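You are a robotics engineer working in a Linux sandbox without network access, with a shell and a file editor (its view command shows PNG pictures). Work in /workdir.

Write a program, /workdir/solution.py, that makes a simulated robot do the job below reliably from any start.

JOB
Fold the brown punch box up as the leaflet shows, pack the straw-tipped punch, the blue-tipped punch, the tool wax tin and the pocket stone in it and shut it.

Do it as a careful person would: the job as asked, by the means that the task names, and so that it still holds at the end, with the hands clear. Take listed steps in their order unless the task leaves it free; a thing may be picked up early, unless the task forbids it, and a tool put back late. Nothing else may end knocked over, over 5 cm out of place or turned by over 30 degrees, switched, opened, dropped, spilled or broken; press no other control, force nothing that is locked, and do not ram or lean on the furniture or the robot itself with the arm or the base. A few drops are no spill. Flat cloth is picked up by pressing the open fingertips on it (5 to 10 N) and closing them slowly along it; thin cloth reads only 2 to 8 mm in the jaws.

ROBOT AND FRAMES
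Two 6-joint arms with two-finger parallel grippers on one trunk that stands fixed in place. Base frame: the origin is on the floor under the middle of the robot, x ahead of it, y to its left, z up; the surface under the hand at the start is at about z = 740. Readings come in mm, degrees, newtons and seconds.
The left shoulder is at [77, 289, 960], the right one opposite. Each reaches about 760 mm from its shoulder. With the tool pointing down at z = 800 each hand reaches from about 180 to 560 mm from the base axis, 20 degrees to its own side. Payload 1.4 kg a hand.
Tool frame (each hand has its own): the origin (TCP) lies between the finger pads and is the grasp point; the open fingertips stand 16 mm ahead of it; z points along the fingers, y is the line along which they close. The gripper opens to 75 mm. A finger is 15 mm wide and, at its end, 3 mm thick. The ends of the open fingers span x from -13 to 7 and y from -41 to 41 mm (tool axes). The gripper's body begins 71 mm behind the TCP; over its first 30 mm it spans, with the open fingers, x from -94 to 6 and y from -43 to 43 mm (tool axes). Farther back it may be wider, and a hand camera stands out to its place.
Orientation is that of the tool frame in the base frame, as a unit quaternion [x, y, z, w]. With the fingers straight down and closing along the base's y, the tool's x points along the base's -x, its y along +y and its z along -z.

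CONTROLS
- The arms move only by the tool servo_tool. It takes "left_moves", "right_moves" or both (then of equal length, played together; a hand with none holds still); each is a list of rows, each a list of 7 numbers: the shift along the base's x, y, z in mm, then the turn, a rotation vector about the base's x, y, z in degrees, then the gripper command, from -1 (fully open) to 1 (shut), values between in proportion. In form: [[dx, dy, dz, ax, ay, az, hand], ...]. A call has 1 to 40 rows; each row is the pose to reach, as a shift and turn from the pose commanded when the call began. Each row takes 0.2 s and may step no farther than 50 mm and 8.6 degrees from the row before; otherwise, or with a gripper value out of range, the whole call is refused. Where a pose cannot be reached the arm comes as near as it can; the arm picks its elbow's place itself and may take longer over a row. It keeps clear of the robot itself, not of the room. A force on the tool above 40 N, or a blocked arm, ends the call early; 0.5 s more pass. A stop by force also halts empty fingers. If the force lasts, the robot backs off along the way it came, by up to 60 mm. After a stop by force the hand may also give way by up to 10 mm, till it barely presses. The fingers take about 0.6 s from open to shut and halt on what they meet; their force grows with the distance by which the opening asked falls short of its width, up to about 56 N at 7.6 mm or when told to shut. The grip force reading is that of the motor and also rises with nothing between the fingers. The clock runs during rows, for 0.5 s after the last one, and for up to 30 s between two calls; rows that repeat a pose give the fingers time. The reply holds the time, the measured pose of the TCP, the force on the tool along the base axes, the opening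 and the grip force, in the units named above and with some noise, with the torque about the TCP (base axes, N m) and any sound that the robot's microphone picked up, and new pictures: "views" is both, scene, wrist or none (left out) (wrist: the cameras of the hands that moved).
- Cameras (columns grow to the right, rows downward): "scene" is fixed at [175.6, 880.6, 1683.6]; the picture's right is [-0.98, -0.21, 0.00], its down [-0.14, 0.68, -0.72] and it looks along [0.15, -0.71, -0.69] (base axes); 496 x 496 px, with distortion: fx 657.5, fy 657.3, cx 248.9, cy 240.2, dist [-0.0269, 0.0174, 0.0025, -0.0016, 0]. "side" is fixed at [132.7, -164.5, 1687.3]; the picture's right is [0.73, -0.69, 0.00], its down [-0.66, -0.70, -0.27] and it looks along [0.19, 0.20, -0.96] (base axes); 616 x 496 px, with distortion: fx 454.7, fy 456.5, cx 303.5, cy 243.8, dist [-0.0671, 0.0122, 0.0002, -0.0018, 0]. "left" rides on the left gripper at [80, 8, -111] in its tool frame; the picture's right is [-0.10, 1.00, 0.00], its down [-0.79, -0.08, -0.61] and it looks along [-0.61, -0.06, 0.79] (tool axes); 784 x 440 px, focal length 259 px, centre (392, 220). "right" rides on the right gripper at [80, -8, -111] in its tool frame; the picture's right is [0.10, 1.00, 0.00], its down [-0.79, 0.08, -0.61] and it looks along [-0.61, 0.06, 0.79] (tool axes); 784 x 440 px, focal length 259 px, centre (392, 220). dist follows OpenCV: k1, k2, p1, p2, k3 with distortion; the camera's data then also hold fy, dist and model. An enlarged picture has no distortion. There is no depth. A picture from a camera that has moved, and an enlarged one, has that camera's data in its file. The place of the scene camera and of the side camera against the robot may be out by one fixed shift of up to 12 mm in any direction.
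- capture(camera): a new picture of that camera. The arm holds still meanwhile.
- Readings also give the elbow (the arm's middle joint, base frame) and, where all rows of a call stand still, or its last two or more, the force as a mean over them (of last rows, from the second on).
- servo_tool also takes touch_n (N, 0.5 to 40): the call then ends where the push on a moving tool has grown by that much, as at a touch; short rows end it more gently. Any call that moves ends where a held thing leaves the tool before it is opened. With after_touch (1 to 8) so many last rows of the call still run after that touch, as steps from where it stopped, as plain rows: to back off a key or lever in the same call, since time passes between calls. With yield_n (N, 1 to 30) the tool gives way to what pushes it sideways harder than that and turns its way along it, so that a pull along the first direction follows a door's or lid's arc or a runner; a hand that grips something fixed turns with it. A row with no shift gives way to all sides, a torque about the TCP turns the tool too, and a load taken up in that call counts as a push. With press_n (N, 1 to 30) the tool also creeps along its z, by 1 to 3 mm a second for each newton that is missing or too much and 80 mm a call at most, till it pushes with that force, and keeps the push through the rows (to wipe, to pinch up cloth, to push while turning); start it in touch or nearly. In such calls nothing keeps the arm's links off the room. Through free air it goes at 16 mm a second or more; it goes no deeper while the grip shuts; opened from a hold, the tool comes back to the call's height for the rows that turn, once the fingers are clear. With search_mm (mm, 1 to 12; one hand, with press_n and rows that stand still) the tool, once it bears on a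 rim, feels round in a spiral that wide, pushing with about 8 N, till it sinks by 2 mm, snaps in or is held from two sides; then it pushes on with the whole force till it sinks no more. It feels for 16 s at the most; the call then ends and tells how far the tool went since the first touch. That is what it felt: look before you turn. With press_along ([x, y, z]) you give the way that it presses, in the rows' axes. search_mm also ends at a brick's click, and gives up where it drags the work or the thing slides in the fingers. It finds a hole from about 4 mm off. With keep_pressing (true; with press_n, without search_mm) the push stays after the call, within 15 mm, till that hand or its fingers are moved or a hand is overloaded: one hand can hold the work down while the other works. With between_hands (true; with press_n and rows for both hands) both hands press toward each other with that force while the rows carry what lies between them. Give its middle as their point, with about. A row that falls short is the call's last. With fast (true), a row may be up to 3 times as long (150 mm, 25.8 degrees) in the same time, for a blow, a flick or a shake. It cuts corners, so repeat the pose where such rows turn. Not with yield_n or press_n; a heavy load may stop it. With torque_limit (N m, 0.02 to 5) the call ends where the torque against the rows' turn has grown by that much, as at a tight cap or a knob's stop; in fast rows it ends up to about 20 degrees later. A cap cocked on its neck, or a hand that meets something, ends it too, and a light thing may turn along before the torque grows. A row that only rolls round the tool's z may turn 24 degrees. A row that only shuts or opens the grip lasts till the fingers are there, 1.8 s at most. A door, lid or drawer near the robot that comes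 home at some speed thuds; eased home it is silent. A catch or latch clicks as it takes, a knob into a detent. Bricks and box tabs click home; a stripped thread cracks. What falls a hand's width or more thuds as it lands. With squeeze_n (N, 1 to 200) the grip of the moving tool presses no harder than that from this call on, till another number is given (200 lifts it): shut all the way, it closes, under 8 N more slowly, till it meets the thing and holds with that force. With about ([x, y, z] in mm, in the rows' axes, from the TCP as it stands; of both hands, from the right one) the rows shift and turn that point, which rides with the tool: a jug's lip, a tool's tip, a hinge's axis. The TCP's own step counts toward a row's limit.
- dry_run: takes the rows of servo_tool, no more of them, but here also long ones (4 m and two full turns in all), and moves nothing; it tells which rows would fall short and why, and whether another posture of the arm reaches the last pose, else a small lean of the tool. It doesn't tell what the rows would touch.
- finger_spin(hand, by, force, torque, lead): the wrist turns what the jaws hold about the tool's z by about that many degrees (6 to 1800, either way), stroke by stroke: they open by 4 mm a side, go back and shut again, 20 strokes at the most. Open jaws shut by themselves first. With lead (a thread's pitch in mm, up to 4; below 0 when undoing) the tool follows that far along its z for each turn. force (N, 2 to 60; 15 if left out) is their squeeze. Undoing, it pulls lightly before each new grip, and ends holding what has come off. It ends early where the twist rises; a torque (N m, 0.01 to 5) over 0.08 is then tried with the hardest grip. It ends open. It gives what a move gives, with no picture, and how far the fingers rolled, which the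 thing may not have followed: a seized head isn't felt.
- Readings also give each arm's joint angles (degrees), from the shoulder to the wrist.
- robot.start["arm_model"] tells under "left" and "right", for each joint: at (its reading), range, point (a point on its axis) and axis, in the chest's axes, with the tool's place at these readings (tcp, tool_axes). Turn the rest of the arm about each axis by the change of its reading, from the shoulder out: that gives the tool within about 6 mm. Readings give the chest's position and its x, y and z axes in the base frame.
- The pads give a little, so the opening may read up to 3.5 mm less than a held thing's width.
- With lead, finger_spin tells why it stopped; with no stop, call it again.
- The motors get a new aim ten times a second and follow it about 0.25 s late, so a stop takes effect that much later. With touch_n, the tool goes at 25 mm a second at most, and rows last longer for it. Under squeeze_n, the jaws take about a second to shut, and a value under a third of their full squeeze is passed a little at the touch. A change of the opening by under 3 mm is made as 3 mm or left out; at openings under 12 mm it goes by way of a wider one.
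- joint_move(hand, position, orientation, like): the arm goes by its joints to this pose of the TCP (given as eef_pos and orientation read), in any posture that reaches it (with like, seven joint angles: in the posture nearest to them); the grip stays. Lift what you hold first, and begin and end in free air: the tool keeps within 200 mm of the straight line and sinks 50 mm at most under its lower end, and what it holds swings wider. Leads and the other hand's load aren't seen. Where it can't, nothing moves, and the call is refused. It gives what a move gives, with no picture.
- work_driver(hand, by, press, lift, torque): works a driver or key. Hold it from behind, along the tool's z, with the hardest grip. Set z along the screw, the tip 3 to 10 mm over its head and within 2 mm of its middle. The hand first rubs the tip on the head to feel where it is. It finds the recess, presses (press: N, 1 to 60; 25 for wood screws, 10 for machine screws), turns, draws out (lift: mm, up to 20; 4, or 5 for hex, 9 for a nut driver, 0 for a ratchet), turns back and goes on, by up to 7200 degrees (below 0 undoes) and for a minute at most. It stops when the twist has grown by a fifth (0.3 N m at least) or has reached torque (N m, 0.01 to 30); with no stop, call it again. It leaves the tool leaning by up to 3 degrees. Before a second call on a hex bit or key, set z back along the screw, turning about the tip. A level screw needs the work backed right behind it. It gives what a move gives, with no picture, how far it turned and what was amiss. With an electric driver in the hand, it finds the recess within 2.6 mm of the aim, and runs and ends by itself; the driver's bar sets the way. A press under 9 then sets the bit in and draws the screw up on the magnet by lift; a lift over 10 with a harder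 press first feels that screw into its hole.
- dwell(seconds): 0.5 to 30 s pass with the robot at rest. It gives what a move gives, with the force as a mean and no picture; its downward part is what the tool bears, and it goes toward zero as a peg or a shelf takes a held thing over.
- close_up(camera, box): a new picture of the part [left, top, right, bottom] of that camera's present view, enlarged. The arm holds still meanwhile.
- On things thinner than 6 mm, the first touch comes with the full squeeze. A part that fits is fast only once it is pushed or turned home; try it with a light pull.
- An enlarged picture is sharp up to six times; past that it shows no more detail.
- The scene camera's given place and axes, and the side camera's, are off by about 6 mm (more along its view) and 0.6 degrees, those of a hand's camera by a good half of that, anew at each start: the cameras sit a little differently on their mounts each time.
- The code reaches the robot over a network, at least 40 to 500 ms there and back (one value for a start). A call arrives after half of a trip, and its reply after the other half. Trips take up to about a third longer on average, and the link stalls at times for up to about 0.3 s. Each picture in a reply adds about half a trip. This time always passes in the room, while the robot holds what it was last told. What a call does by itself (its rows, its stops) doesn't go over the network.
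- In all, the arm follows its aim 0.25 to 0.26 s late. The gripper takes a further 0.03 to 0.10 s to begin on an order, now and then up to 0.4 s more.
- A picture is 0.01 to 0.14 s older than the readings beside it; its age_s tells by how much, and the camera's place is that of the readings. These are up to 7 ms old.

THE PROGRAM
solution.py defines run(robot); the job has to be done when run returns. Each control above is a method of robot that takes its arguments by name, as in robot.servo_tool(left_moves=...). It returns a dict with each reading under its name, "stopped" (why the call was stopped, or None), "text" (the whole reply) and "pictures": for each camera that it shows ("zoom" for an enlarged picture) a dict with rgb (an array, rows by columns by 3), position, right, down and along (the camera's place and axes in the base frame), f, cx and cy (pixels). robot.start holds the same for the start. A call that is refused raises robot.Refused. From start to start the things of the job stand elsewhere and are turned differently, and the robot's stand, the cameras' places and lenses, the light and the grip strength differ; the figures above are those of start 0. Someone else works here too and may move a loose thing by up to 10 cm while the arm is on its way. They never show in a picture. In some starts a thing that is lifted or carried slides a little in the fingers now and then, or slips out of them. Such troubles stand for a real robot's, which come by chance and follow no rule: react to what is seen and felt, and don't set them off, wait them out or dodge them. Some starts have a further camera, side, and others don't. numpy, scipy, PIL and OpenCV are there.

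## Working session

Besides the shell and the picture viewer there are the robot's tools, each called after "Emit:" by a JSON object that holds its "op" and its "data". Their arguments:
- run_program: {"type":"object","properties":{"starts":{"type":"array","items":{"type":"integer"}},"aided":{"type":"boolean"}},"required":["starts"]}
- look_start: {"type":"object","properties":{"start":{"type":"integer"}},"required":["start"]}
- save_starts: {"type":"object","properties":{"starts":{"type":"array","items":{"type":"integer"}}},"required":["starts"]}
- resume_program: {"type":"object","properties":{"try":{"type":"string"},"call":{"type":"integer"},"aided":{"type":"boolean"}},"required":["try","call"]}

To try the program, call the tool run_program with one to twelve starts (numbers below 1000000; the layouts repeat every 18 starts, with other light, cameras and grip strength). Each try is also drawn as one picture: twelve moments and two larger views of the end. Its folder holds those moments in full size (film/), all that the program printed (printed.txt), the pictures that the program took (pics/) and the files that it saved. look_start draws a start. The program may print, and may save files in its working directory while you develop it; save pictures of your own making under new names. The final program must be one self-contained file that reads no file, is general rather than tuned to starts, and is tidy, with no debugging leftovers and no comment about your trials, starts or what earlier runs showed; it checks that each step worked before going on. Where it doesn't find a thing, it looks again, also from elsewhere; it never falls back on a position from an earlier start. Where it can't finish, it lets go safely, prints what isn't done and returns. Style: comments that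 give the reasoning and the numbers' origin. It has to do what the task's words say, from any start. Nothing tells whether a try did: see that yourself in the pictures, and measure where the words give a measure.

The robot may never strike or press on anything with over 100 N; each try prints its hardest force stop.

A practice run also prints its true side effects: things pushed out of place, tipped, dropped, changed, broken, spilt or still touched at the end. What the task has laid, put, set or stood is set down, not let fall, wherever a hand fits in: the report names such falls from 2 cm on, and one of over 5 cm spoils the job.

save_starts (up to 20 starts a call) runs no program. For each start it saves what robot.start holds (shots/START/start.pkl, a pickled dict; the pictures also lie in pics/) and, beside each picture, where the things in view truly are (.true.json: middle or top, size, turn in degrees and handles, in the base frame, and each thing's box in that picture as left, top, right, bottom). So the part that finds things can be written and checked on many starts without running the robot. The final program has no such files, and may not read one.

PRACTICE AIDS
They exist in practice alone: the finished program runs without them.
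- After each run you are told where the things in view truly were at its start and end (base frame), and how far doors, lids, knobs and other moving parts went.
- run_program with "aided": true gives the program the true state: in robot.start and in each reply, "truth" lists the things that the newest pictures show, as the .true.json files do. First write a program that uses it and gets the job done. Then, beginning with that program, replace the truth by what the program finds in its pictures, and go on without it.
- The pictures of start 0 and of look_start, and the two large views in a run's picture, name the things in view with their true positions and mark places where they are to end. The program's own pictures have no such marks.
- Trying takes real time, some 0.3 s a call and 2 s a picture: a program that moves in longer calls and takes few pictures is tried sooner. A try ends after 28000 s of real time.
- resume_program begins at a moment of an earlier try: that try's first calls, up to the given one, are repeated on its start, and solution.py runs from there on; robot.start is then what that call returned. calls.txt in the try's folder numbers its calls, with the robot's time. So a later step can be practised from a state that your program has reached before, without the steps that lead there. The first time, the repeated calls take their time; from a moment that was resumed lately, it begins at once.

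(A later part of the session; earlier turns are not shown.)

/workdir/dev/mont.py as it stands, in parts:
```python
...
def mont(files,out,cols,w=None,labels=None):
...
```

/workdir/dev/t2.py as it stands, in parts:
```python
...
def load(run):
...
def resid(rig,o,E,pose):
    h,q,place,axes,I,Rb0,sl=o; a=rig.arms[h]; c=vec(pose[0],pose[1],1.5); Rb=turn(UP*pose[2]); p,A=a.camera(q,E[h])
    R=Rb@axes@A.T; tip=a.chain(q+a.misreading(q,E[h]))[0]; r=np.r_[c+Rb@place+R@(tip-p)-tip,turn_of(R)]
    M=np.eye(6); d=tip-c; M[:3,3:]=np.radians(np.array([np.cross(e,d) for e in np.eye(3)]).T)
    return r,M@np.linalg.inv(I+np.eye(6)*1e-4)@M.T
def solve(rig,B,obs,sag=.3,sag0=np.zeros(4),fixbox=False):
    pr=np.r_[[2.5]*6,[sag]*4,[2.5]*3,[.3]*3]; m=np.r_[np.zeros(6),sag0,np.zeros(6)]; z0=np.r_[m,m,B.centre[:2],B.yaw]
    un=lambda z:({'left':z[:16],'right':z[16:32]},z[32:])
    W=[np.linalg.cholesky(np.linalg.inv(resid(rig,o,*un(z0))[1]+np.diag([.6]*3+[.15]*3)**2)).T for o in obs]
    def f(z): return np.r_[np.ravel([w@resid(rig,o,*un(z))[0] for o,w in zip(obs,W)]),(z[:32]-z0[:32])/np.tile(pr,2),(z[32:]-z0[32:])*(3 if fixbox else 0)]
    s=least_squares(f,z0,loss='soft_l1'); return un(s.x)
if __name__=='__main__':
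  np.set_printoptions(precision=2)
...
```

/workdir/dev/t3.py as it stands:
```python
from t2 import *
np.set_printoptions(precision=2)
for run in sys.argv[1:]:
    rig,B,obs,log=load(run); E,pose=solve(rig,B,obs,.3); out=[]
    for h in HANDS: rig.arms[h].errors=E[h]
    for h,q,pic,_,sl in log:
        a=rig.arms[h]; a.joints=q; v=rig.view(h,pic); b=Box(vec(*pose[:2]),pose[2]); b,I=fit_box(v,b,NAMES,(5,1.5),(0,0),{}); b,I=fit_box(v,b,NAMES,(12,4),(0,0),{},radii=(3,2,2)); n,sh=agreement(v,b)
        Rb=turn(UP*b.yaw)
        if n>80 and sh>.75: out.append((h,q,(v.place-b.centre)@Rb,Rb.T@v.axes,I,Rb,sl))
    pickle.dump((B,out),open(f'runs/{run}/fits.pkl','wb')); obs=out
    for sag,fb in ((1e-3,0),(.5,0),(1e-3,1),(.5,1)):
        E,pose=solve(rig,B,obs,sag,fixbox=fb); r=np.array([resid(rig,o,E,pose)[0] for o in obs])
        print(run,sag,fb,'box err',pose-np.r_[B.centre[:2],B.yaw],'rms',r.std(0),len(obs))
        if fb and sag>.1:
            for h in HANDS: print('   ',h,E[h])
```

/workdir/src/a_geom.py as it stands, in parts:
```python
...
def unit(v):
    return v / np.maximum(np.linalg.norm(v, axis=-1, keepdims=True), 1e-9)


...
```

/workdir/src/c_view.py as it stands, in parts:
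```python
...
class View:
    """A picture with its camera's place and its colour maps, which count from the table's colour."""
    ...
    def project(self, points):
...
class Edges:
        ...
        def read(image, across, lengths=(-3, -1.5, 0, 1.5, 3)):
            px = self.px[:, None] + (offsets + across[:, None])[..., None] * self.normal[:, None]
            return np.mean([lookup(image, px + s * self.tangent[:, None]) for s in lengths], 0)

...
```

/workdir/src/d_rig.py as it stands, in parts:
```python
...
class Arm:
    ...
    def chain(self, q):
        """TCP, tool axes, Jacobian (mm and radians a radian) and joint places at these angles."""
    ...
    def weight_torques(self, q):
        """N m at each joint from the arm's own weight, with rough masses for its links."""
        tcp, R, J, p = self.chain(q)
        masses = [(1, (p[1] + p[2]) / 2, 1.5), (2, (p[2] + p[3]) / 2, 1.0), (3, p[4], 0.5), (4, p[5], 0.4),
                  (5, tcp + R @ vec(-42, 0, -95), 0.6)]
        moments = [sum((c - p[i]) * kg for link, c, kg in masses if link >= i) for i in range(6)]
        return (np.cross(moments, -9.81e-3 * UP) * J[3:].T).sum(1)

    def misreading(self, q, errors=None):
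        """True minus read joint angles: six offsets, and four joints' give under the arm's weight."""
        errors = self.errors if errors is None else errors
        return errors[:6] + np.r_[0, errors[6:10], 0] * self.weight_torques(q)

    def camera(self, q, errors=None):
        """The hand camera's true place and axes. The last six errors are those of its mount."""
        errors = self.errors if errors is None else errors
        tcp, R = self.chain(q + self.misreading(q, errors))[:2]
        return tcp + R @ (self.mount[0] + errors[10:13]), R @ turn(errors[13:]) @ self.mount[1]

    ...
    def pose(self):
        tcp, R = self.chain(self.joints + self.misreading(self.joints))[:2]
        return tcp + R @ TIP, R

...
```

```bash
kill -- -$(cat /tmp/bash_jobs.1000/d2e2234cd0c3/pid); cd /workdir; python3 - <<'E'
s=open('dev/t2.py').read()
a=s.index("def solve("); b=s.index("if __name__")
s=s[:a]+'''def skew(v): return np.array([[0,-v[2],v[1]],[v[2],0,-v[0]],[-v[1],v[0],0]])
def jac(rig,o,E,pose):
    h,q=o[:2]; a=rig.arms[h]; tcp,R,J,_=a.chain(q+a.misreading(q,E[h])); J=np.vstack([np.radians(J[:3]),J[3:]]); cam=a.camera(q,E[h])[0]
    A=np.hstack([J,(J*a.weight_torques(q))[:,1:5],np.vstack([R,0*R]),np.vstack([np.radians(-skew(tcp-cam)@R),R])])
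    Bx=np.zeros((6,3)); Bx[0,0]=Bx[1,1]=Bx[5,2]=1; Bx[:3,2]=np.radians(np.cross(UP,tcp-vec(*pose[:2])))
    return A,Bx,J
def solve(rig,B,obs,sag=.3,sag0=np.zeros(4),fixbox=False,extra=None):
    pr=np.r_[[2.5]*6,[sag]*4,[2.5]*3,[.3]*3]; m=np.r_[np.zeros(6),sag0,np.zeros(6)]; z0=np.r_[m,m,B.centre[:2],B.yaw]
    un=lambda z:({'left':z[:16],'right':z[16:32]},z[32:35]); P=np.r_[1/np.tile(pr,2)**2,[9. if fixbox else 1e-6]*3]; z=z0.copy()
    for it in range(6):
        N=np.diag(P); g=P*(z0-z)
        for o in obs:
            r,C=resid(rig,o,*un(z)); A,Bx,_=jac(rig,o,*un(z)); W=np.linalg.inv(C+np.diag([.6]*3+[.15]*3)**2)
            if it>0: W=W/(1+r@W@r/12)
            H=np.zeros((6,35)); k=16*(o[0]=='right'); H[:,k:k+16]=A; H[:,32:]=-Bx; N=N+H.T@W@H; g=g+H.T@W@r
        z=z+np.linalg.solve(N,g)
    return un(z)
'''+s[b:]
open('dev/t2.py','w').write(s)
E
export OMP_NUM_THREADS=1 OPENBLAS_NUM_THREADS=1; time python3 dev/t3.py 059_start13 059_start5 059_start12
```

```text
059_start13 0.001 0 box err [-2.05  6.71  1.65] rms [1.09 1.18 1.46 0.32 0.17 0.16] 28
059_start13 0.5 0 box err [-3.82  6.58  1.7 ] rms [0.66 0.99 1.33 0.29 0.2  0.14] 28
059_start13 0.001 1 box err [-0.33  0.63  0.8 ] rms [1.61 1.57 1.56 0.33 0.19 0.16] 28
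059_start13 0.5 1 box err [-0.38  0.49  0.79] rms [1.16 1.54 1.37 0.3  0.2  0.13] 28
    left [-1.4   1.04 -1.53  3.22  0.11  2.31  0.   -0.11  0.71 -0.39  2.19  0.58  2.61 -0.3  -0.04 -0.05]
    right [ 0.84 -1.72  0.64 -3.38  0.54 -2.17  0.09  0.26  0.24 -0.1   0.59 -0.26  0.49 -0.39 -0.02 -0.02]
059_start5 0.001 0 box err [-0.49 14.36  1.92] rms [1.08 1.88 1.55 0.43 0.28 0.18] 25
059_start5 0.5 0 box err [-2.37 13.14  1.82] rms [1.2  1.63 1.39 0.41 0.28 0.16] 25
059_start5 0.001 1 box err [-0.15  0.6   0.6 ] rms [1.9  2.47 1.4  0.42 0.33 0.22] 25
059_start5 0.5 1 box err [-0.28  0.47  0.63] rms [1.73 2.25 1.27 0.4  0.3  0.18] 25
    left [-1.    1.89 -1.85  5.66  0.56 -3.01  0.07 -0.53  0.67 -0.27 -2.2  -3.58  7.21 -0.23  0.23  0.15]
    right [ 0.08 -2.14  0.64 -2.91 -0.38 -1.78  0.1   0.35  0.35 -0.2   1.48 -0.84  0.49 -0.56 -0.18 -0.  ]
059_start12 0.001 0 box err [-2.64 -0.99 -0.6 ] rms [1.6  1.13 1.01 0.2  0.24 0.16] 28
059_start12 0.5 0 box err [-4.76 -0.72 -0.59] rms [1.07 0.8  0.88 0.17 0.2  0.13] 28
059_start12 0.001 1 box err [-0.41 -0.11 -0.43] rms [1.54 1.4  0.95 0.18 0.26 0.16] 28
059_start12 0.5 1 box err [-0.8  -0.11 -0.45] rms [0.98 1.25 0.83 0.17 0.2  0.14] 28
    left [-0.82 -0.86  0.06 -1.1  -1.94 -1.5   0.06  0.1   0.84 -0.04  1.43 -1.34 -0.16  0.13  0.14  0.07]
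    right [-1.52  0.53 -1.27  1.7  -1.42  3.54  0.04  0.08  0.94 -0.59 -5.83  2.72  5.05 -0.15  0.13 -0.02]
real	0m26.868s
user	0m26.093s
sys	0m0.518s
```

```bash
cd /workdir; cat > dev/t4.py <<'E'
from t2 import *
np.set_printoptions(precision=2)
D=[]
for run in sys.argv[1:]:
    rig,B,obs,log=load(run); E={h:np.zeros(16) for h in HANDS}; pose=np.r_[B.centre[:2],B.yaw]
    E,_=solve(rig,B,obs,1e-3,fixbox=True)
    for h in HANDS:
        d=[]
        for o in obs:
            if o[0]!=h: continue
            r,C=resid(rig,o,E,pose); A,Bx,J=jac(rig,o,E,pose); d.append((r+A@E[h],C,A,J,o[1],rig.arms[h].weight_torques(o[1]),o[6],rig.arms[h]))
        D.append(d)
def test(name,fn,sd,show=False):
    tot=0;R=[];Z=[]
    for d in D:
        H=[np.hstack([A[:,:6],A[:,10:],fn(J,q,t,sl,a)]) for r,C,A,J,q,t,sl,a in d]; n=H[0].shape[1]
        P=np.r_[[2.5]*6,[2.5]*3,[.35]*3,[sd]*(n-12)]; Hs=np.vstack(H); y=np.concatenate([x[0] for x in d])
        from scipy.linalg import block_diag
        S=block_diag(*[x[1]*.5+np.diag([.5]*3+[.08]*3)**2 for x in d]); K=S+(Hs*P**2)@Hs.T
        al=np.linalg.solve(K,y); tot+=y@al+np.linalg.slogdet(K)[1]; z=P**2*(Hs.T@al); R.append((y-Hs@z).reshape(-1,6)); Z.append(z)
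    print(f'{name:28s} nll {tot:.0f}',np.vstack(R).std(0))
    if show: print(np.array(Z))
qm=np.array([0,40,80,60,90,0])
test('none',lambda J,q,t,s,a:np.zeros((6,0)),1)
test('sag',lambda J,q,t,s,a:J*t,.3)
test('backlash',lambda J,q,t,s,a:J*s,.2)
test('scale',lambda J,q,t,s,a:J*(q-qm)/57,1)
test('ecc',lambda J,q,t,s,a:np.hstack([J*np.sin(np.radians(q)),J*np.cos(np.radians(q))]),1)
test('signt',lambda J,q,t,s,a:J*np.tanh(t*10),.3)
test('base shift',lambda J,q,t,s,a:np.eye(6)[:,:3],4)
def bt(J,q,t,s,a):
    p=a.chain(q)[0]-a.points[0]; return np.vstack([np.radians(-skew(p)),np.eye(3)])
test('base tilt',bt,.5)
def links(J,q,t,s,a):
    p,R,_,P=a.chain(q); return np.vstack([np.array([unit(P[2]-P[1]),unit(P[3]-P[2]),unit(P[4]-P[3])]).T,np.zeros((3,3))])
test('links',links,3)
test('sag+backlash',lambda J,q,t,s,a:np.hstack([J*t,J*s*.7]),.3,True)
test('sag+scale',lambda J,q,t,s,a:np.hstack([J*t,J*(q-qm)/20]),.3)
test('sag+back+scale',lambda J,q,t,s,a:np.hstack([J*t,J*s*.7,J*(q-qm)/20]),.3)
print(np.array([x[5] for x in D[0]]))
E
export OMP_NUM_THREADS=1 OPENBLAS_NUM_THREADS=1; time python3 dev/t4.py 059_start13 059_start5 059_start12
```

```text
none                         nll 3110 [1.83 2.22 1.54 0.34 0.3  0.19]
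sag                          nll 2139 [1.41 2.07 1.35 0.31 0.24 0.18]
backlash                     nll 2264 [1.67 1.71 1.44 0.36 0.26 0.2 ]
scale                        nll 1854 [1.42 1.63 1.44 0.34 0.22 0.2 ]
ecc                          nll 1619 [1.31 1.57 1.38 0.34 0.21 0.2 ]
signt                        nll 2830 [1.7  2.21 1.54 0.36 0.25 0.18]
base shift                   nll 1594 [1.14 1.44 1.27 0.34 0.21 0.16]
base tilt                    nll 2099 [1.73 2.03 1.39 0.24 0.28 0.2 ]
links                        nll 2300 [1.28 2.09 1.62 0.35 0.3  0.18]
sag+backlash                 nll 1651 [1.33 1.66 1.36 0.33 0.22 0.19]
[[-1.09  1.4  -2.54  3.79  0.18  1.75  1.6   1.42  2.74 -0.19 -0.12 -0.09  0.    0.03 -0.13  1.33 -0.28 -0.02 -0.25  0.07  0.13 -0.    0.21 -0.13]
 [ 0.52 -2.15  1.19 -3.76  0.41 -1.71  0.86  0.22  0.44 -0.34  0.01 -0.05  0.    0.1   0.27 -0.02  0.2   0.04 -0.03 -0.04  0.04 -0.01  0.09 -0.02]
 [-0.9   2.29 -4.    6.36  0.5  -3.61 -3.95 -2.69  7.85 -0.2   0.31  0.18  0.    0.08 -0.35  0.92 -0.25 -0.02 -0.32  0.17  0.54 -0.13  0.08 -0.04]
 [-0.07 -2.38  1.19 -3.01 -0.51 -1.38  1.76 -0.66  1.05 -0.48 -0.29 -0.    0.    0.1   0.28  0.22 -0.16  0.06 -0.12 -0.05 -0.05 -0.09  0.06  0.06]
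 [-0.93 -0.98  0.07 -1.12 -2.07 -1.18  1.42 -1.41  0.28  0.07  0.06  0.09  0.    0.06  0.13  0.6   0.26 -0.   -0.15  0.02  0.01 -0.08 -0.02 -0.03]
 [-1.45  1.15 -1.73  2.16 -1.39  3.15 -6.77  2.45  5.09 -0.19  0.07 -0.03  0.    0.01  0.02  1.34 -0.69 -0.01 -0.14  0.04 -0.07 -0.19 -0.01 -0.05]]
sag+scale                    nll 1693 [1.29 1.59 1.42 0.33 0.22 0.19]
sag+back+scale               nll 1486 [1.2  1.47 1.41 0.33 0.21 0.19]
[[ 0.    8.16  4.78  0.19  0.01 -0.  ]
 [ 0.   10.6   5.11  0.65  0.28 -0.01]
 [ 0.    7.7   3.34 -0.02  0.42 -0.01]
 [ 0.   10.7   5.3   0.46  0.11 -0.  ]
 [ 0.    6.87  4.59  0.21  0.11 -0.  ]
 [ 0.   10.42  5.25  0.4   0.07 -0.  ]
 [ 0.   10.31  4.89  0.23  0.09 -0.  ]
 [ 0.    8.65  3.88  0.44  0.43 -0.01]
 [ 0.    6.82  4.47  0.51  0.2  -0.  ]
 [ 0.   12.29  5.51  0.67  0.22 -0.  ]
 [ 0.    8.61  4.76  0.14  0.28 -0.01]
 [ 0.   12.22  5.1   0.19  0.01 -0.  ]
 [ 0.    6.77  4.24  0.19  0.    0.  ]
 [ 0.   10.01  4.91  0.37  0.24 -0.  ]]
real	0m3.041s
user	0m2.750s
sys	0m0.250s
```

```bash
cd /workdir; python3 - <<'E'
s=open('dev/t4.py').read(); s=s[:s.index("test('none'")]+s[s.index("def bt("):s.index("test('base tilt'")]+s[s.index("def links("):s.index("test('links'")]
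s+='''
BS=np.eye(6)[:,:3]
def geo(J,q,t,s,a):
    p,R,JJ,P=a.chain(q); Ax=JJ[3:].T; cols=[]
    for i in range(6):
        e1=unit(np.cross(Ax[i],Ax[i+1] if i in(0,3,4) else (P[i+1]-P[i] if i<5 else R[:,0]))); e2=np.cross(Ax[i],e1)
        for e in(e1,e2): cols.append(np.r_[np.radians(np.cross(e,p-P[i])),e])
    return np.array(cols).T
test('bs',lambda *k:BS,4,True)
test('bs+tilt',lambda *k:np.hstack([BS,bt(*k)/8]),4,True)
test('bs+sag',lambda J,q,t,s,a:np.hstack([BS,J*t/15]),4)
test('bs+back',lambda J,q,t,s,a:np.hstack([BS,J*s/30]),4)
test('bs+links',lambda *k:np.hstack([BS,links(*k)/2]),4)
test('geo',geo,.4)
test('bs+geo',lambda *k:np.hstack([BS,geo(*k)/10]),4)
test('bs+geo+links',lambda *k:np.hstack([BS,geo(*k)/10,links(*k)/2]),4)
test('bs+geo+links+sag',lambda J,q,t,s,a:np.hstack([BS,geo(J,q,t,s,a)/10,links(J,q,t,s,a)/2,J*t/15]),4)
test('bs+tilt+sag',lambda J,q,t,s,a:np.hstack([BS,bt(J,q,t,s,a)/8,J*t/15]),4,True)
test('bs+tilt+sag+back',lambda J,q,t,s,a:np.hstack([BS,bt(J,q,t,s,a)/8,J*t/15,J*s/40]),4)
'''
open('dev/t4b.py','w').write(s)
E
export OMP_NUM_THREADS=1 OPENBLAS_NUM_THREADS=1; python3 dev/t4b.py 059_start13 059_start5 059_start12
```

```text
bs                           nll 1594 [1.14 1.44 1.27 0.34 0.21 0.16]
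[[-0.34  0.28  0.02  2.39  0.06  2.44  2.93  1.2  -0.23 -0.15 -0.31 -0.09 12.22  1.61 -0.  ]
 [-0.17 -0.09  0.46 -2.65  0.36 -2.38  2.18  0.81  2.79 -0.3  -0.12 -0.09 -5.93  1.93  1.33]
 [-0.15  1.59 -2.37  5.47  0.42 -3.09  1.09 -0.98  6.36 -0.04 -0.26  0.1  14.85  0.65 -0.14]
 [-0.6  -0.07  0.41 -1.94 -0.53 -1.83  2.75  0.11  3.45 -0.46 -0.29 -0.05 -4.87  2.23  1.78]
 [-0.92 -0.14  0.47 -1.   -2.09 -1.17  2.48 -1.61  0.25  0.02  0.06  0.1   0.54  0.55  0.52]
 [-0.46  0.94 -0.35  1.42 -1.64  4.04 -4.78  2.77  5.75 -0.13 -0.04 -0.03  7.77 -7.72  2.48]]
bs+tilt                      nll 517 [0.91 1.1  1.19 0.24 0.19 0.15]
[[ -0.27   0.52   0.04   2.72  -0.22   2.66   1.92   2.15  -1.77  -0.11  -0.28  -0.14  12.4    1.16  -3.99   1.38  -6.86  -0.87]
 [  0.17   0.59   0.21  -2.29   0.05  -2.13   0.79  -0.82   1.2   -0.44  -0.02  -0.01  -6.91   2.96  -2.3   -3.15  -9.14  -1.39]
 [  0.15   1.73  -1.97   5.75  -0.1   -2.79  -0.47   0.34   4.59   0.14  -0.27   0.04  16.     0.31  -5.3    3.81  -9.81   0.24]
 [ -0.38   1.05   0.25  -1.87  -0.74  -1.59   1.29  -0.85   1.78  -0.52  -0.18   0.    -5.87   2.4   -1.45  -1.71 -10.61  -0.52]
 [ -0.74   0.12   0.61  -0.91  -2.47  -0.95   1.77  -0.54  -1.32   0.1    0.04   0.05   0.75   0.21  -2.15   4.12  -6.24  -0.16]
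 [ -0.41   0.69   0.08   1.67  -2.2    4.3   -5.75   1.47   3.82  -0.21  -0.05   0.03   9.16  -6.91  -2.52  -4.54  -6.19   1.15]]
bs+sag                       nll 815 [0.93 1.06 1.16 0.29 0.23 0.14]
bs+back                      nll 1038 [1.02 1.01 1.22 0.33 0.18 0.15]
bs+links                     nll 805 [0.83 0.87 1.12 0.36 0.21 0.14]
geo                          nll 2536 [1.62 2.13 1.38 0.3  0.23 0.17]
bs+geo                       nll 1347 [1.05 1.22 1.22 0.31 0.2  0.15]
bs+geo+links                 nll 767 [0.75 0.82 1.12 0.34 0.2  0.13]
bs+geo+links+sag             nll 565 [0.75 0.8  1.1  0.29 0.16 0.14]
bs+tilt+sag                  nll 189 [0.79 0.86 1.03 0.2  0.18 0.13]
[[ -0.23   0.35  -0.09   2.4   -0.09   2.63   1.37   1.76  -1.39  -0.18  -0.26  -0.12  12.7    0.85  -3.95  -1.47  -7.5   -0.3    0.     0.31   1.38   7.68   5.99  -0.07]
 [  0.1   -0.1    0.05  -2.6    0.35  -2.14   0.23  -0.74   1.05  -0.45  -0.    -0.01  -5.98   3.7   -2.52  -0.16  -8.87  -0.79   0.     0.78   2.08   6.58   3.11   0.39]
 [ -0.18  -0.67   0.29   6.38  -0.19  -2.97  -1.05  -0.23   5.33   0.07  -0.26   0.07  16.21  -0.9  -12.19   3.4   -9.39  -0.78   0.     1.95  -7.03  13.45   3.98   0.17]
 [ -0.34   0.22  -0.09  -2.49  -0.39  -1.55   0.72  -0.96   1.67  -0.6   -0.18   0.01  -4.22   2.89  -0.9    1.51 -11.32  -0.4    0.     0.76   3.9    9.01   5.55   0.47]
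 [ -0.79  -0.54   0.88  -1.06  -2.34  -1.01   1.31  -0.82  -0.75   0.06   0.05   0.06   1.22  -0.22  -2.6    1.6   -6.53  -0.02   0.     0.77  -0.08  10.11   6.01   0.07]
 [ -0.36   0.25  -0.03   1.43  -2.07   4.26  -6.17   1.72   4.04  -0.15  -0.04   0.02   9.58  -6.4   -3.03  -2.31  -6.37   0.46   0.     0.44   1.28   8.8    3.79   0.09]]
bs+tilt+sag+back             nll -3 [0.67 0.69 1.02 0.19 0.13 0.11]
```

```bash
cd /workdir; cat > dev/t5.py <<'E'
from t2 import *
ims=[]
for run in sys.argv[1:]:
    rig,B,obs,log=load(run)
    for h in HANDS:
        V=[View(l[2]) for l in log if l[0]==h]; M=np.percentile([v.shade+0*v.warm for v in V[:8]],75,axis=0); a=rig.arms[h]; v=V[0]; v.place,v.axes=a.mount
        print(run,h,np.array([x.table for x in V]).std(0).round(3)*100,a.mount[0])
        for sy in(-1,1):
            c=v.project(vec(7,sy*39,16)); x,y=int(c[0]),int(c[1]); im=np.clip((M[y-15:y+25,x-20:x+20]+2)*120,0,255).astype(np.uint8); im=cv2.cvtColor(cv2.resize(im,None,fx=5,fy=5,interpolation=cv2.INTER_CUBIC),cv2.COLOR_GRAY2RGB)
            for P in ([(7,37.5,16),(7,40.5,16),(7,42.5,0),(7,44.5,-13)],[(7,37.5,16),(-6,37.5,16),(-20,37.5,1)]):
                px=(v.project(np.array(P)*[1,sy,1])-[x-20,y-15])*5; cv2.polylines(im,[px.astype(np.int32)],False,(255,0,0))
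            ims.append(Image.fromarray(im))
mont(ims,'dev/m1.png',4)
E
python3 dev/t5.py 059_start13 059_start5 059_start12
```

```text
059_start13 left [0.9 1.9] [  80.7    7.6 -111.3]
059_start13 right [0.7 2. ] [  80.5   -8.  -111.3]
059_start5 left [1.9 2.8] [  80.9    8.  -111.3]
059_start5 right [1.  2.8] [  81.    -7.9 -111. ]
059_start12 left [0.2 0.5] [  80.7    8.3 -111.4]
059_start12 right [0.2 0.6] [  80.9   -7.9 -111.1]
```

View /workdir/dev/m1.png

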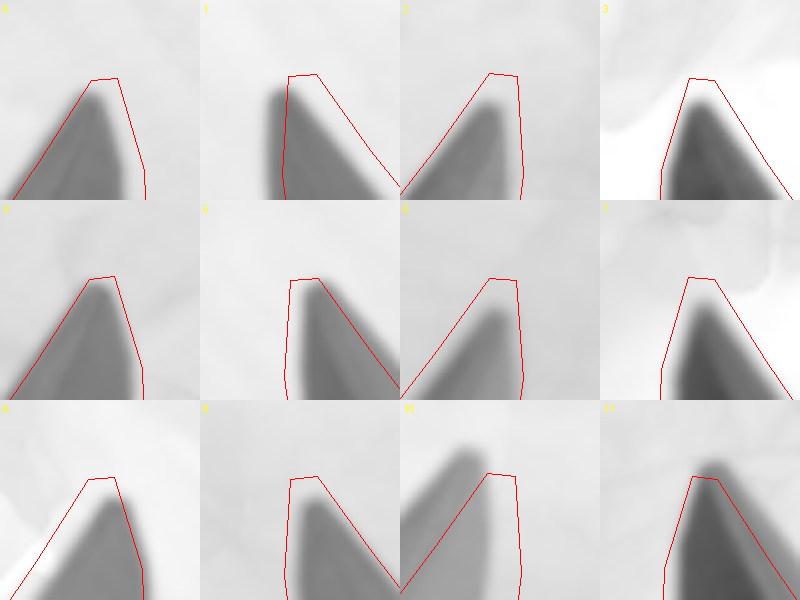

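```bash
cd /workdir; ls; ls src dev; wc -l src/*.py dev/*.py; cat src/a_geom.py src/b_box.py
```

```text
dev
pics
runs
shots
solution.py
src
start0
dev:
__pycache__
blank.png
c1.py
c2.py
f1.py
flat.py
geom.py
k1.py
k2.py
k3.py
k4.py
kin.py
last.sh
lib0.py
lib1.py
lib2.py
m1.png
m2.png
mont.py
pr.sh
r1.py
r2.py
r3.py
r4.py
reach.py
st2.py
st3.py
st4.py
state
summ.py
t1.py
t2.py
t3.py
t4.py
t4b.py
t5.py
top.py
util.py

src:
__pycache__
a_geom.py
b_box.py
c_view.py
d_rig.py
    74 src/a_geom.py
   144 src/b_box.py
   216 src/c_view.py
   231 src/d_rig.py
    10 dev/c1.py
    24 dev/c2.py
    14 dev/f1.py
    70 dev/flat.py
    18 dev/geom.py
     9 dev/k1.py
    19 dev/k2.py
    27 dev/k3.py
    14 dev/k4.py
    35 dev/kin.py
    50 dev/lib0.py
    92 dev/lib1.py
   130 dev/lib2.py
    14 dev/mont.py
    14 dev/r1.py
    19 dev/r2.py
    22 dev/r3.py
    15 dev/r4.py
    23 dev/reach.py
    80 dev/st2.py
   187 dev/st3.py
   133 dev/st4.py
    11 dev/summ.py
    27 dev/t1.py
    46 dev/t2.py
    15 dev/t3.py
    40 dev/t4.py
    46 dev/t4b.py
    13 dev/t5.py
    12 dev/top.py
    29 dev/util.py
  1923 total
import cv2
import numpy as np
from scipy.optimize import least_squares
from scipy.spatial.transform import Rotation

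# ----------------------------------------------------------------------------------------------
# Geometry. Lengths are in mm, angles in degrees, forces in N. Positions are in the base frame,
# except that heights count from the table top.
# ----------------------------------------------------------------------------------------------
X, Y, UP = np.eye(3)
ZERO = np.zeros(3)
TABLE_TOP = 740.0 * UP
HANDS = ("left", "right")
OTHER = {"left": "right", "right": "left"}
OWN_SIDE = {"left": Y, "right": -Y}


class Trouble(Exception):
    """A step did not go as planned; the caller frees the hands, looks and tries again."""


def vec(x, y, z=0.0):
    return np.array([x, y, z], float)


def unit(v):
    return v / np.maximum(np.linalg.norm(v, axis=-1, keepdims=True), 1e-9)


def wrap(angle, period=360):
    return (angle + period / 2) % period - period / 2


def heading(v):
    return np.degrees(np.arctan2(v[1], v[0]))


def arc(start, angle, toward=UP):
    """The direction that lies `angle` from `start` on the way to the perpendicular `toward`."""
    return start * np.cos(np.radians(angle)) + toward * np.sin(np.radians(angle))


def bearing(angle):
    return arc(X, angle, Y)


def at_height(p, z):
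    return vec(p[0], p[1], z)


def turn(v):
    """Rotation matrix of a rotation vector given in degrees."""
    angle = np.sqrt(v @ v)
    if angle < 1e-9:
        return np.eye(3)
    k = np.array([[0, -v[2], v[1]], [v[2], 0, -v[0]], [-v[1], v[0], 0]]) / angle
    return np.eye(3) + np.sin(np.radians(angle)) * k + (1 - np.cos(np.radians(angle))) * k @ k


def turn_of(R):
    return Rotation.from_matrix(R).as_rotvec(degrees=True)


def attitude(yaw=0.0, lean=0.0, toward=Y):
    """Tool axes with the fingers down, turned by `yaw`, and the wrist leaning `toward` a level
    direction. At yaw 0 the jaws close along y and the camera is on the robot's side."""
    return turn(np.cross(UP, toward) * lean) @ turn(UP * yaw) @ np.diag([-1.0, 1.0, -1.0])


def facing(out, lean=0.0):
    """The attitude whose jaws close along `out`, with the wrist leaning that way."""
    return attitude(wrap(heading(out) - 90, 180), lean, out)


from a_geom import *
# ----------------------------------------------------------------------------------------------
# The box. Flat coordinates (u, v) start in the middle of the base, u toward the lid and v to the
# left; w is the distance from the card's middle plane toward the inside. The outlines were
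# measured in enlarged pictures of the flat blank.
# ----------------------------------------------------------------------------------------------
CARD = 3.0


def mirrored(points):
    return [(u, -v) for u, v in points]


def both_halves(points):
    return points + mirrored(points[::-1])


def blank_panels():
    """name: (parent, a point of the crease, direction from the crease into the panel, outline).
    Each outline begins and ends on the panel's own crease."""
    panels = {
        "base": (None, (0, 0), (1, 0), both_halves([(-64, 76.5), (64.3, 76.5)])),
        "front wall": ("base", (-64, 0), (-1, 0), both_halves([(-64, 76.4), (-69, 77.6), (-109.1, 77.6)])),
        "wall top": ("front wall", (-109.1, 0), (-1, 0), both_halves([(-109.1, 73.5), (-115.8, 73.5)])),
        "inner wall": ("wall top", (-115.8, 0), (-1, 0), both_halves(
            [(-115.8, 73.5), (-157, 70.4), (-157, 59.4), (-160, 57.7), (-160, 26.4), (-157, 24.7)])),
        "back wall": ("base", (64.3, 0), (1, 0), both_halves([(64.3, 76.3), (109.4, 76.3)])),
        "lid": ("back wall", (109.4, 0), (1, 0), both_halves([(109.4, 72.3), (227.9, 72.3)])),
        "flap": ("lid", (227.9, 0), (1, 0), both_halves([(227.9, 67), (264, 55.5)])),
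    }
    side = [(-60.5, 76.5), (-60.5, 120.9), (61, 120.9), (61, 76.5)]
    front_ear = [(-60.5, 79.4), (-117.8, 79.4), (-117.8, 109), (-98, 119.2), (-60.5, 119.2)]
    back_ear = [(61, 79.4), (113.6, 79.4), (113.6, 109.3), (94.5, 119.2), (61, 119.2)]
    wing = [(116, 72.3), (117.5, 79), (122.5, 86.5), (131, 94), (143, 101.5), (156.5, 108.4),
            (207, 108.4), (220.5, 72.3)]
    for name, sign, flip in (("left", 1, list), ("right", -1, mirrored)):
        panels[name + " side"] = ("base", (0, sign * 76.5), (0, sign), flip(side))
        panels[name + " front ear"] = (name + " side", (-60.5, sign * 99), (-1, 0), flip(front_ear))
        panels[name + " back ear"] = (name + " side", (61, sign * 99), (1, 0), flip(back_ear))
        panels[name + " wing"] = ("lid", (170, sign * 71.8), (0, sign), flip(wing))
    return panels


PANELS = blank_panels()
NAMES = list(PANELS)
SLOTS = [[(-58.7, a), (-54, a), (-54, b), (-58.7, b)] for a, b in ((23.5, 60.2), (-60.2, -23.5))]


def lineage(name):
    return [] if name is None else [name] + lineage(PANELS[name][0])


# CARRIES[i, j]: panel i moves when the crease of panel j is bent.
CARRIES = np.array([[other in lineage(name) for other in NAMES] for name in NAMES])
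RASTER_ORIGIN = np.array([170.0, 130.0])


def panel_raster():
    """The panel's number at each point of the flat blank (2 px a mm), and -1 off the card."""
    raster = np.full((520, 880), -1, np.int16)
    for k, name in enumerate(NAMES):
        corners = (np.array(PANELS[name][3]) + RASTER_ORIGIN) * 2
        cv2.fillPoly(raster, [np.round(corners).astype(np.int32)], k)
    return raster


RASTER = panel_raster()


def panel_under(uv):
    px = np.clip(np.round((uv + RASTER_ORIGIN) * 2), 0, [879, 519]).astype(int)
    return RASTER[px[..., 1], px[..., 0]]


def edge_points(spacing=3.5):
    """Points along every panel's edges: panel, place, outward direction, and whether the edge is
    a cut, which shows the dark flutes, or a crease."""
    rows = []
    outlines = [(k, PANELS[name][3], 1) for k, name in enumerate(NAMES)] + [(0, slot, -1) for slot in SLOTS]
    for k, outline, sign in outlines:
        corners = np.array(outline, float)
        sign *= np.sign(cv2.contourArea(corners.astype(np.float32), oriented=True))
        for a, b in zip(corners, np.roll(corners, -1, 0)):
            length = np.linalg.norm(b - a)
            if length < 7:
                continue
            along = (b - a) / length
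            out = sign * np.array([along[1], -along[0]])
            for s in np.linspace(3, length - 3, max(1, int(length / spacing) - 1)):
                p = a + along * s
                rows.append((k, *p, 0, *out, 0, panel_under(p + out) in (-1, k)))
    rows = np.array(rows, float)
    return rows[:, 0].astype(int), rows[:, 1:4], rows[:, 4:7], rows[:, 7] > 0


EDGE_PANEL, EDGE_PLACE, EDGE_OUT, EDGE_CUT = edge_points()


class Box:
    """Where the box lies and how far each crease is bent (0 is flat, 90 is folded)."""

    def __init__(self, centre=ZERO, yaw=0.0, angles=None):
        self.centre = at_height(centre, CARD / 2)
        self.yaw = yaw
        self.angles = dict(angles or dict.fromkeys(NAMES, 0.0))

    def bent(self, angles):
        return Box(self.centre, self.yaw, {**self.angles, **angles})

    def frame(self, name):
        parent, crease, into, _ = PANELS[name]
        if parent is None:
            return turn(UP * self.yaw), self.centre
        R, t = self.frame(parent)
        bend = turn(vec(into[1], -into[0]) * self.angles[name])
        return R @ bend, t + R @ (vec(*crease) - bend @ vec(*crease))

    def frames(self):
        R, t = zip(*map(self.frame, NAMES))
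        return np.array(R), np.array(t)

    def point(self, name, u, v, w=0.0):
        R, t = self.frame(name)
        return R @ vec(u, v, w) + t

    def spot(self, u, v, z=0.0):
        """The point at height z over (u, v) of the base's plane."""
        return at_height(self.point("base", u, v), z)

    def inward(self, name):
        """The direction in which a push folds this panel further."""
        return self.frame(name)[0][:, 2]

    def crease(self, name):
        """The middle of a panel's crease, and the way the panel would point if it were flat."""
        parent, crease, into, _ = PANELS[name]
        R, t = self.frame(parent)
        return R @ vec(*crease) + t, R @ vec(*into)

    @property
    def rear(self):
        return bearing(self.yaw)
```

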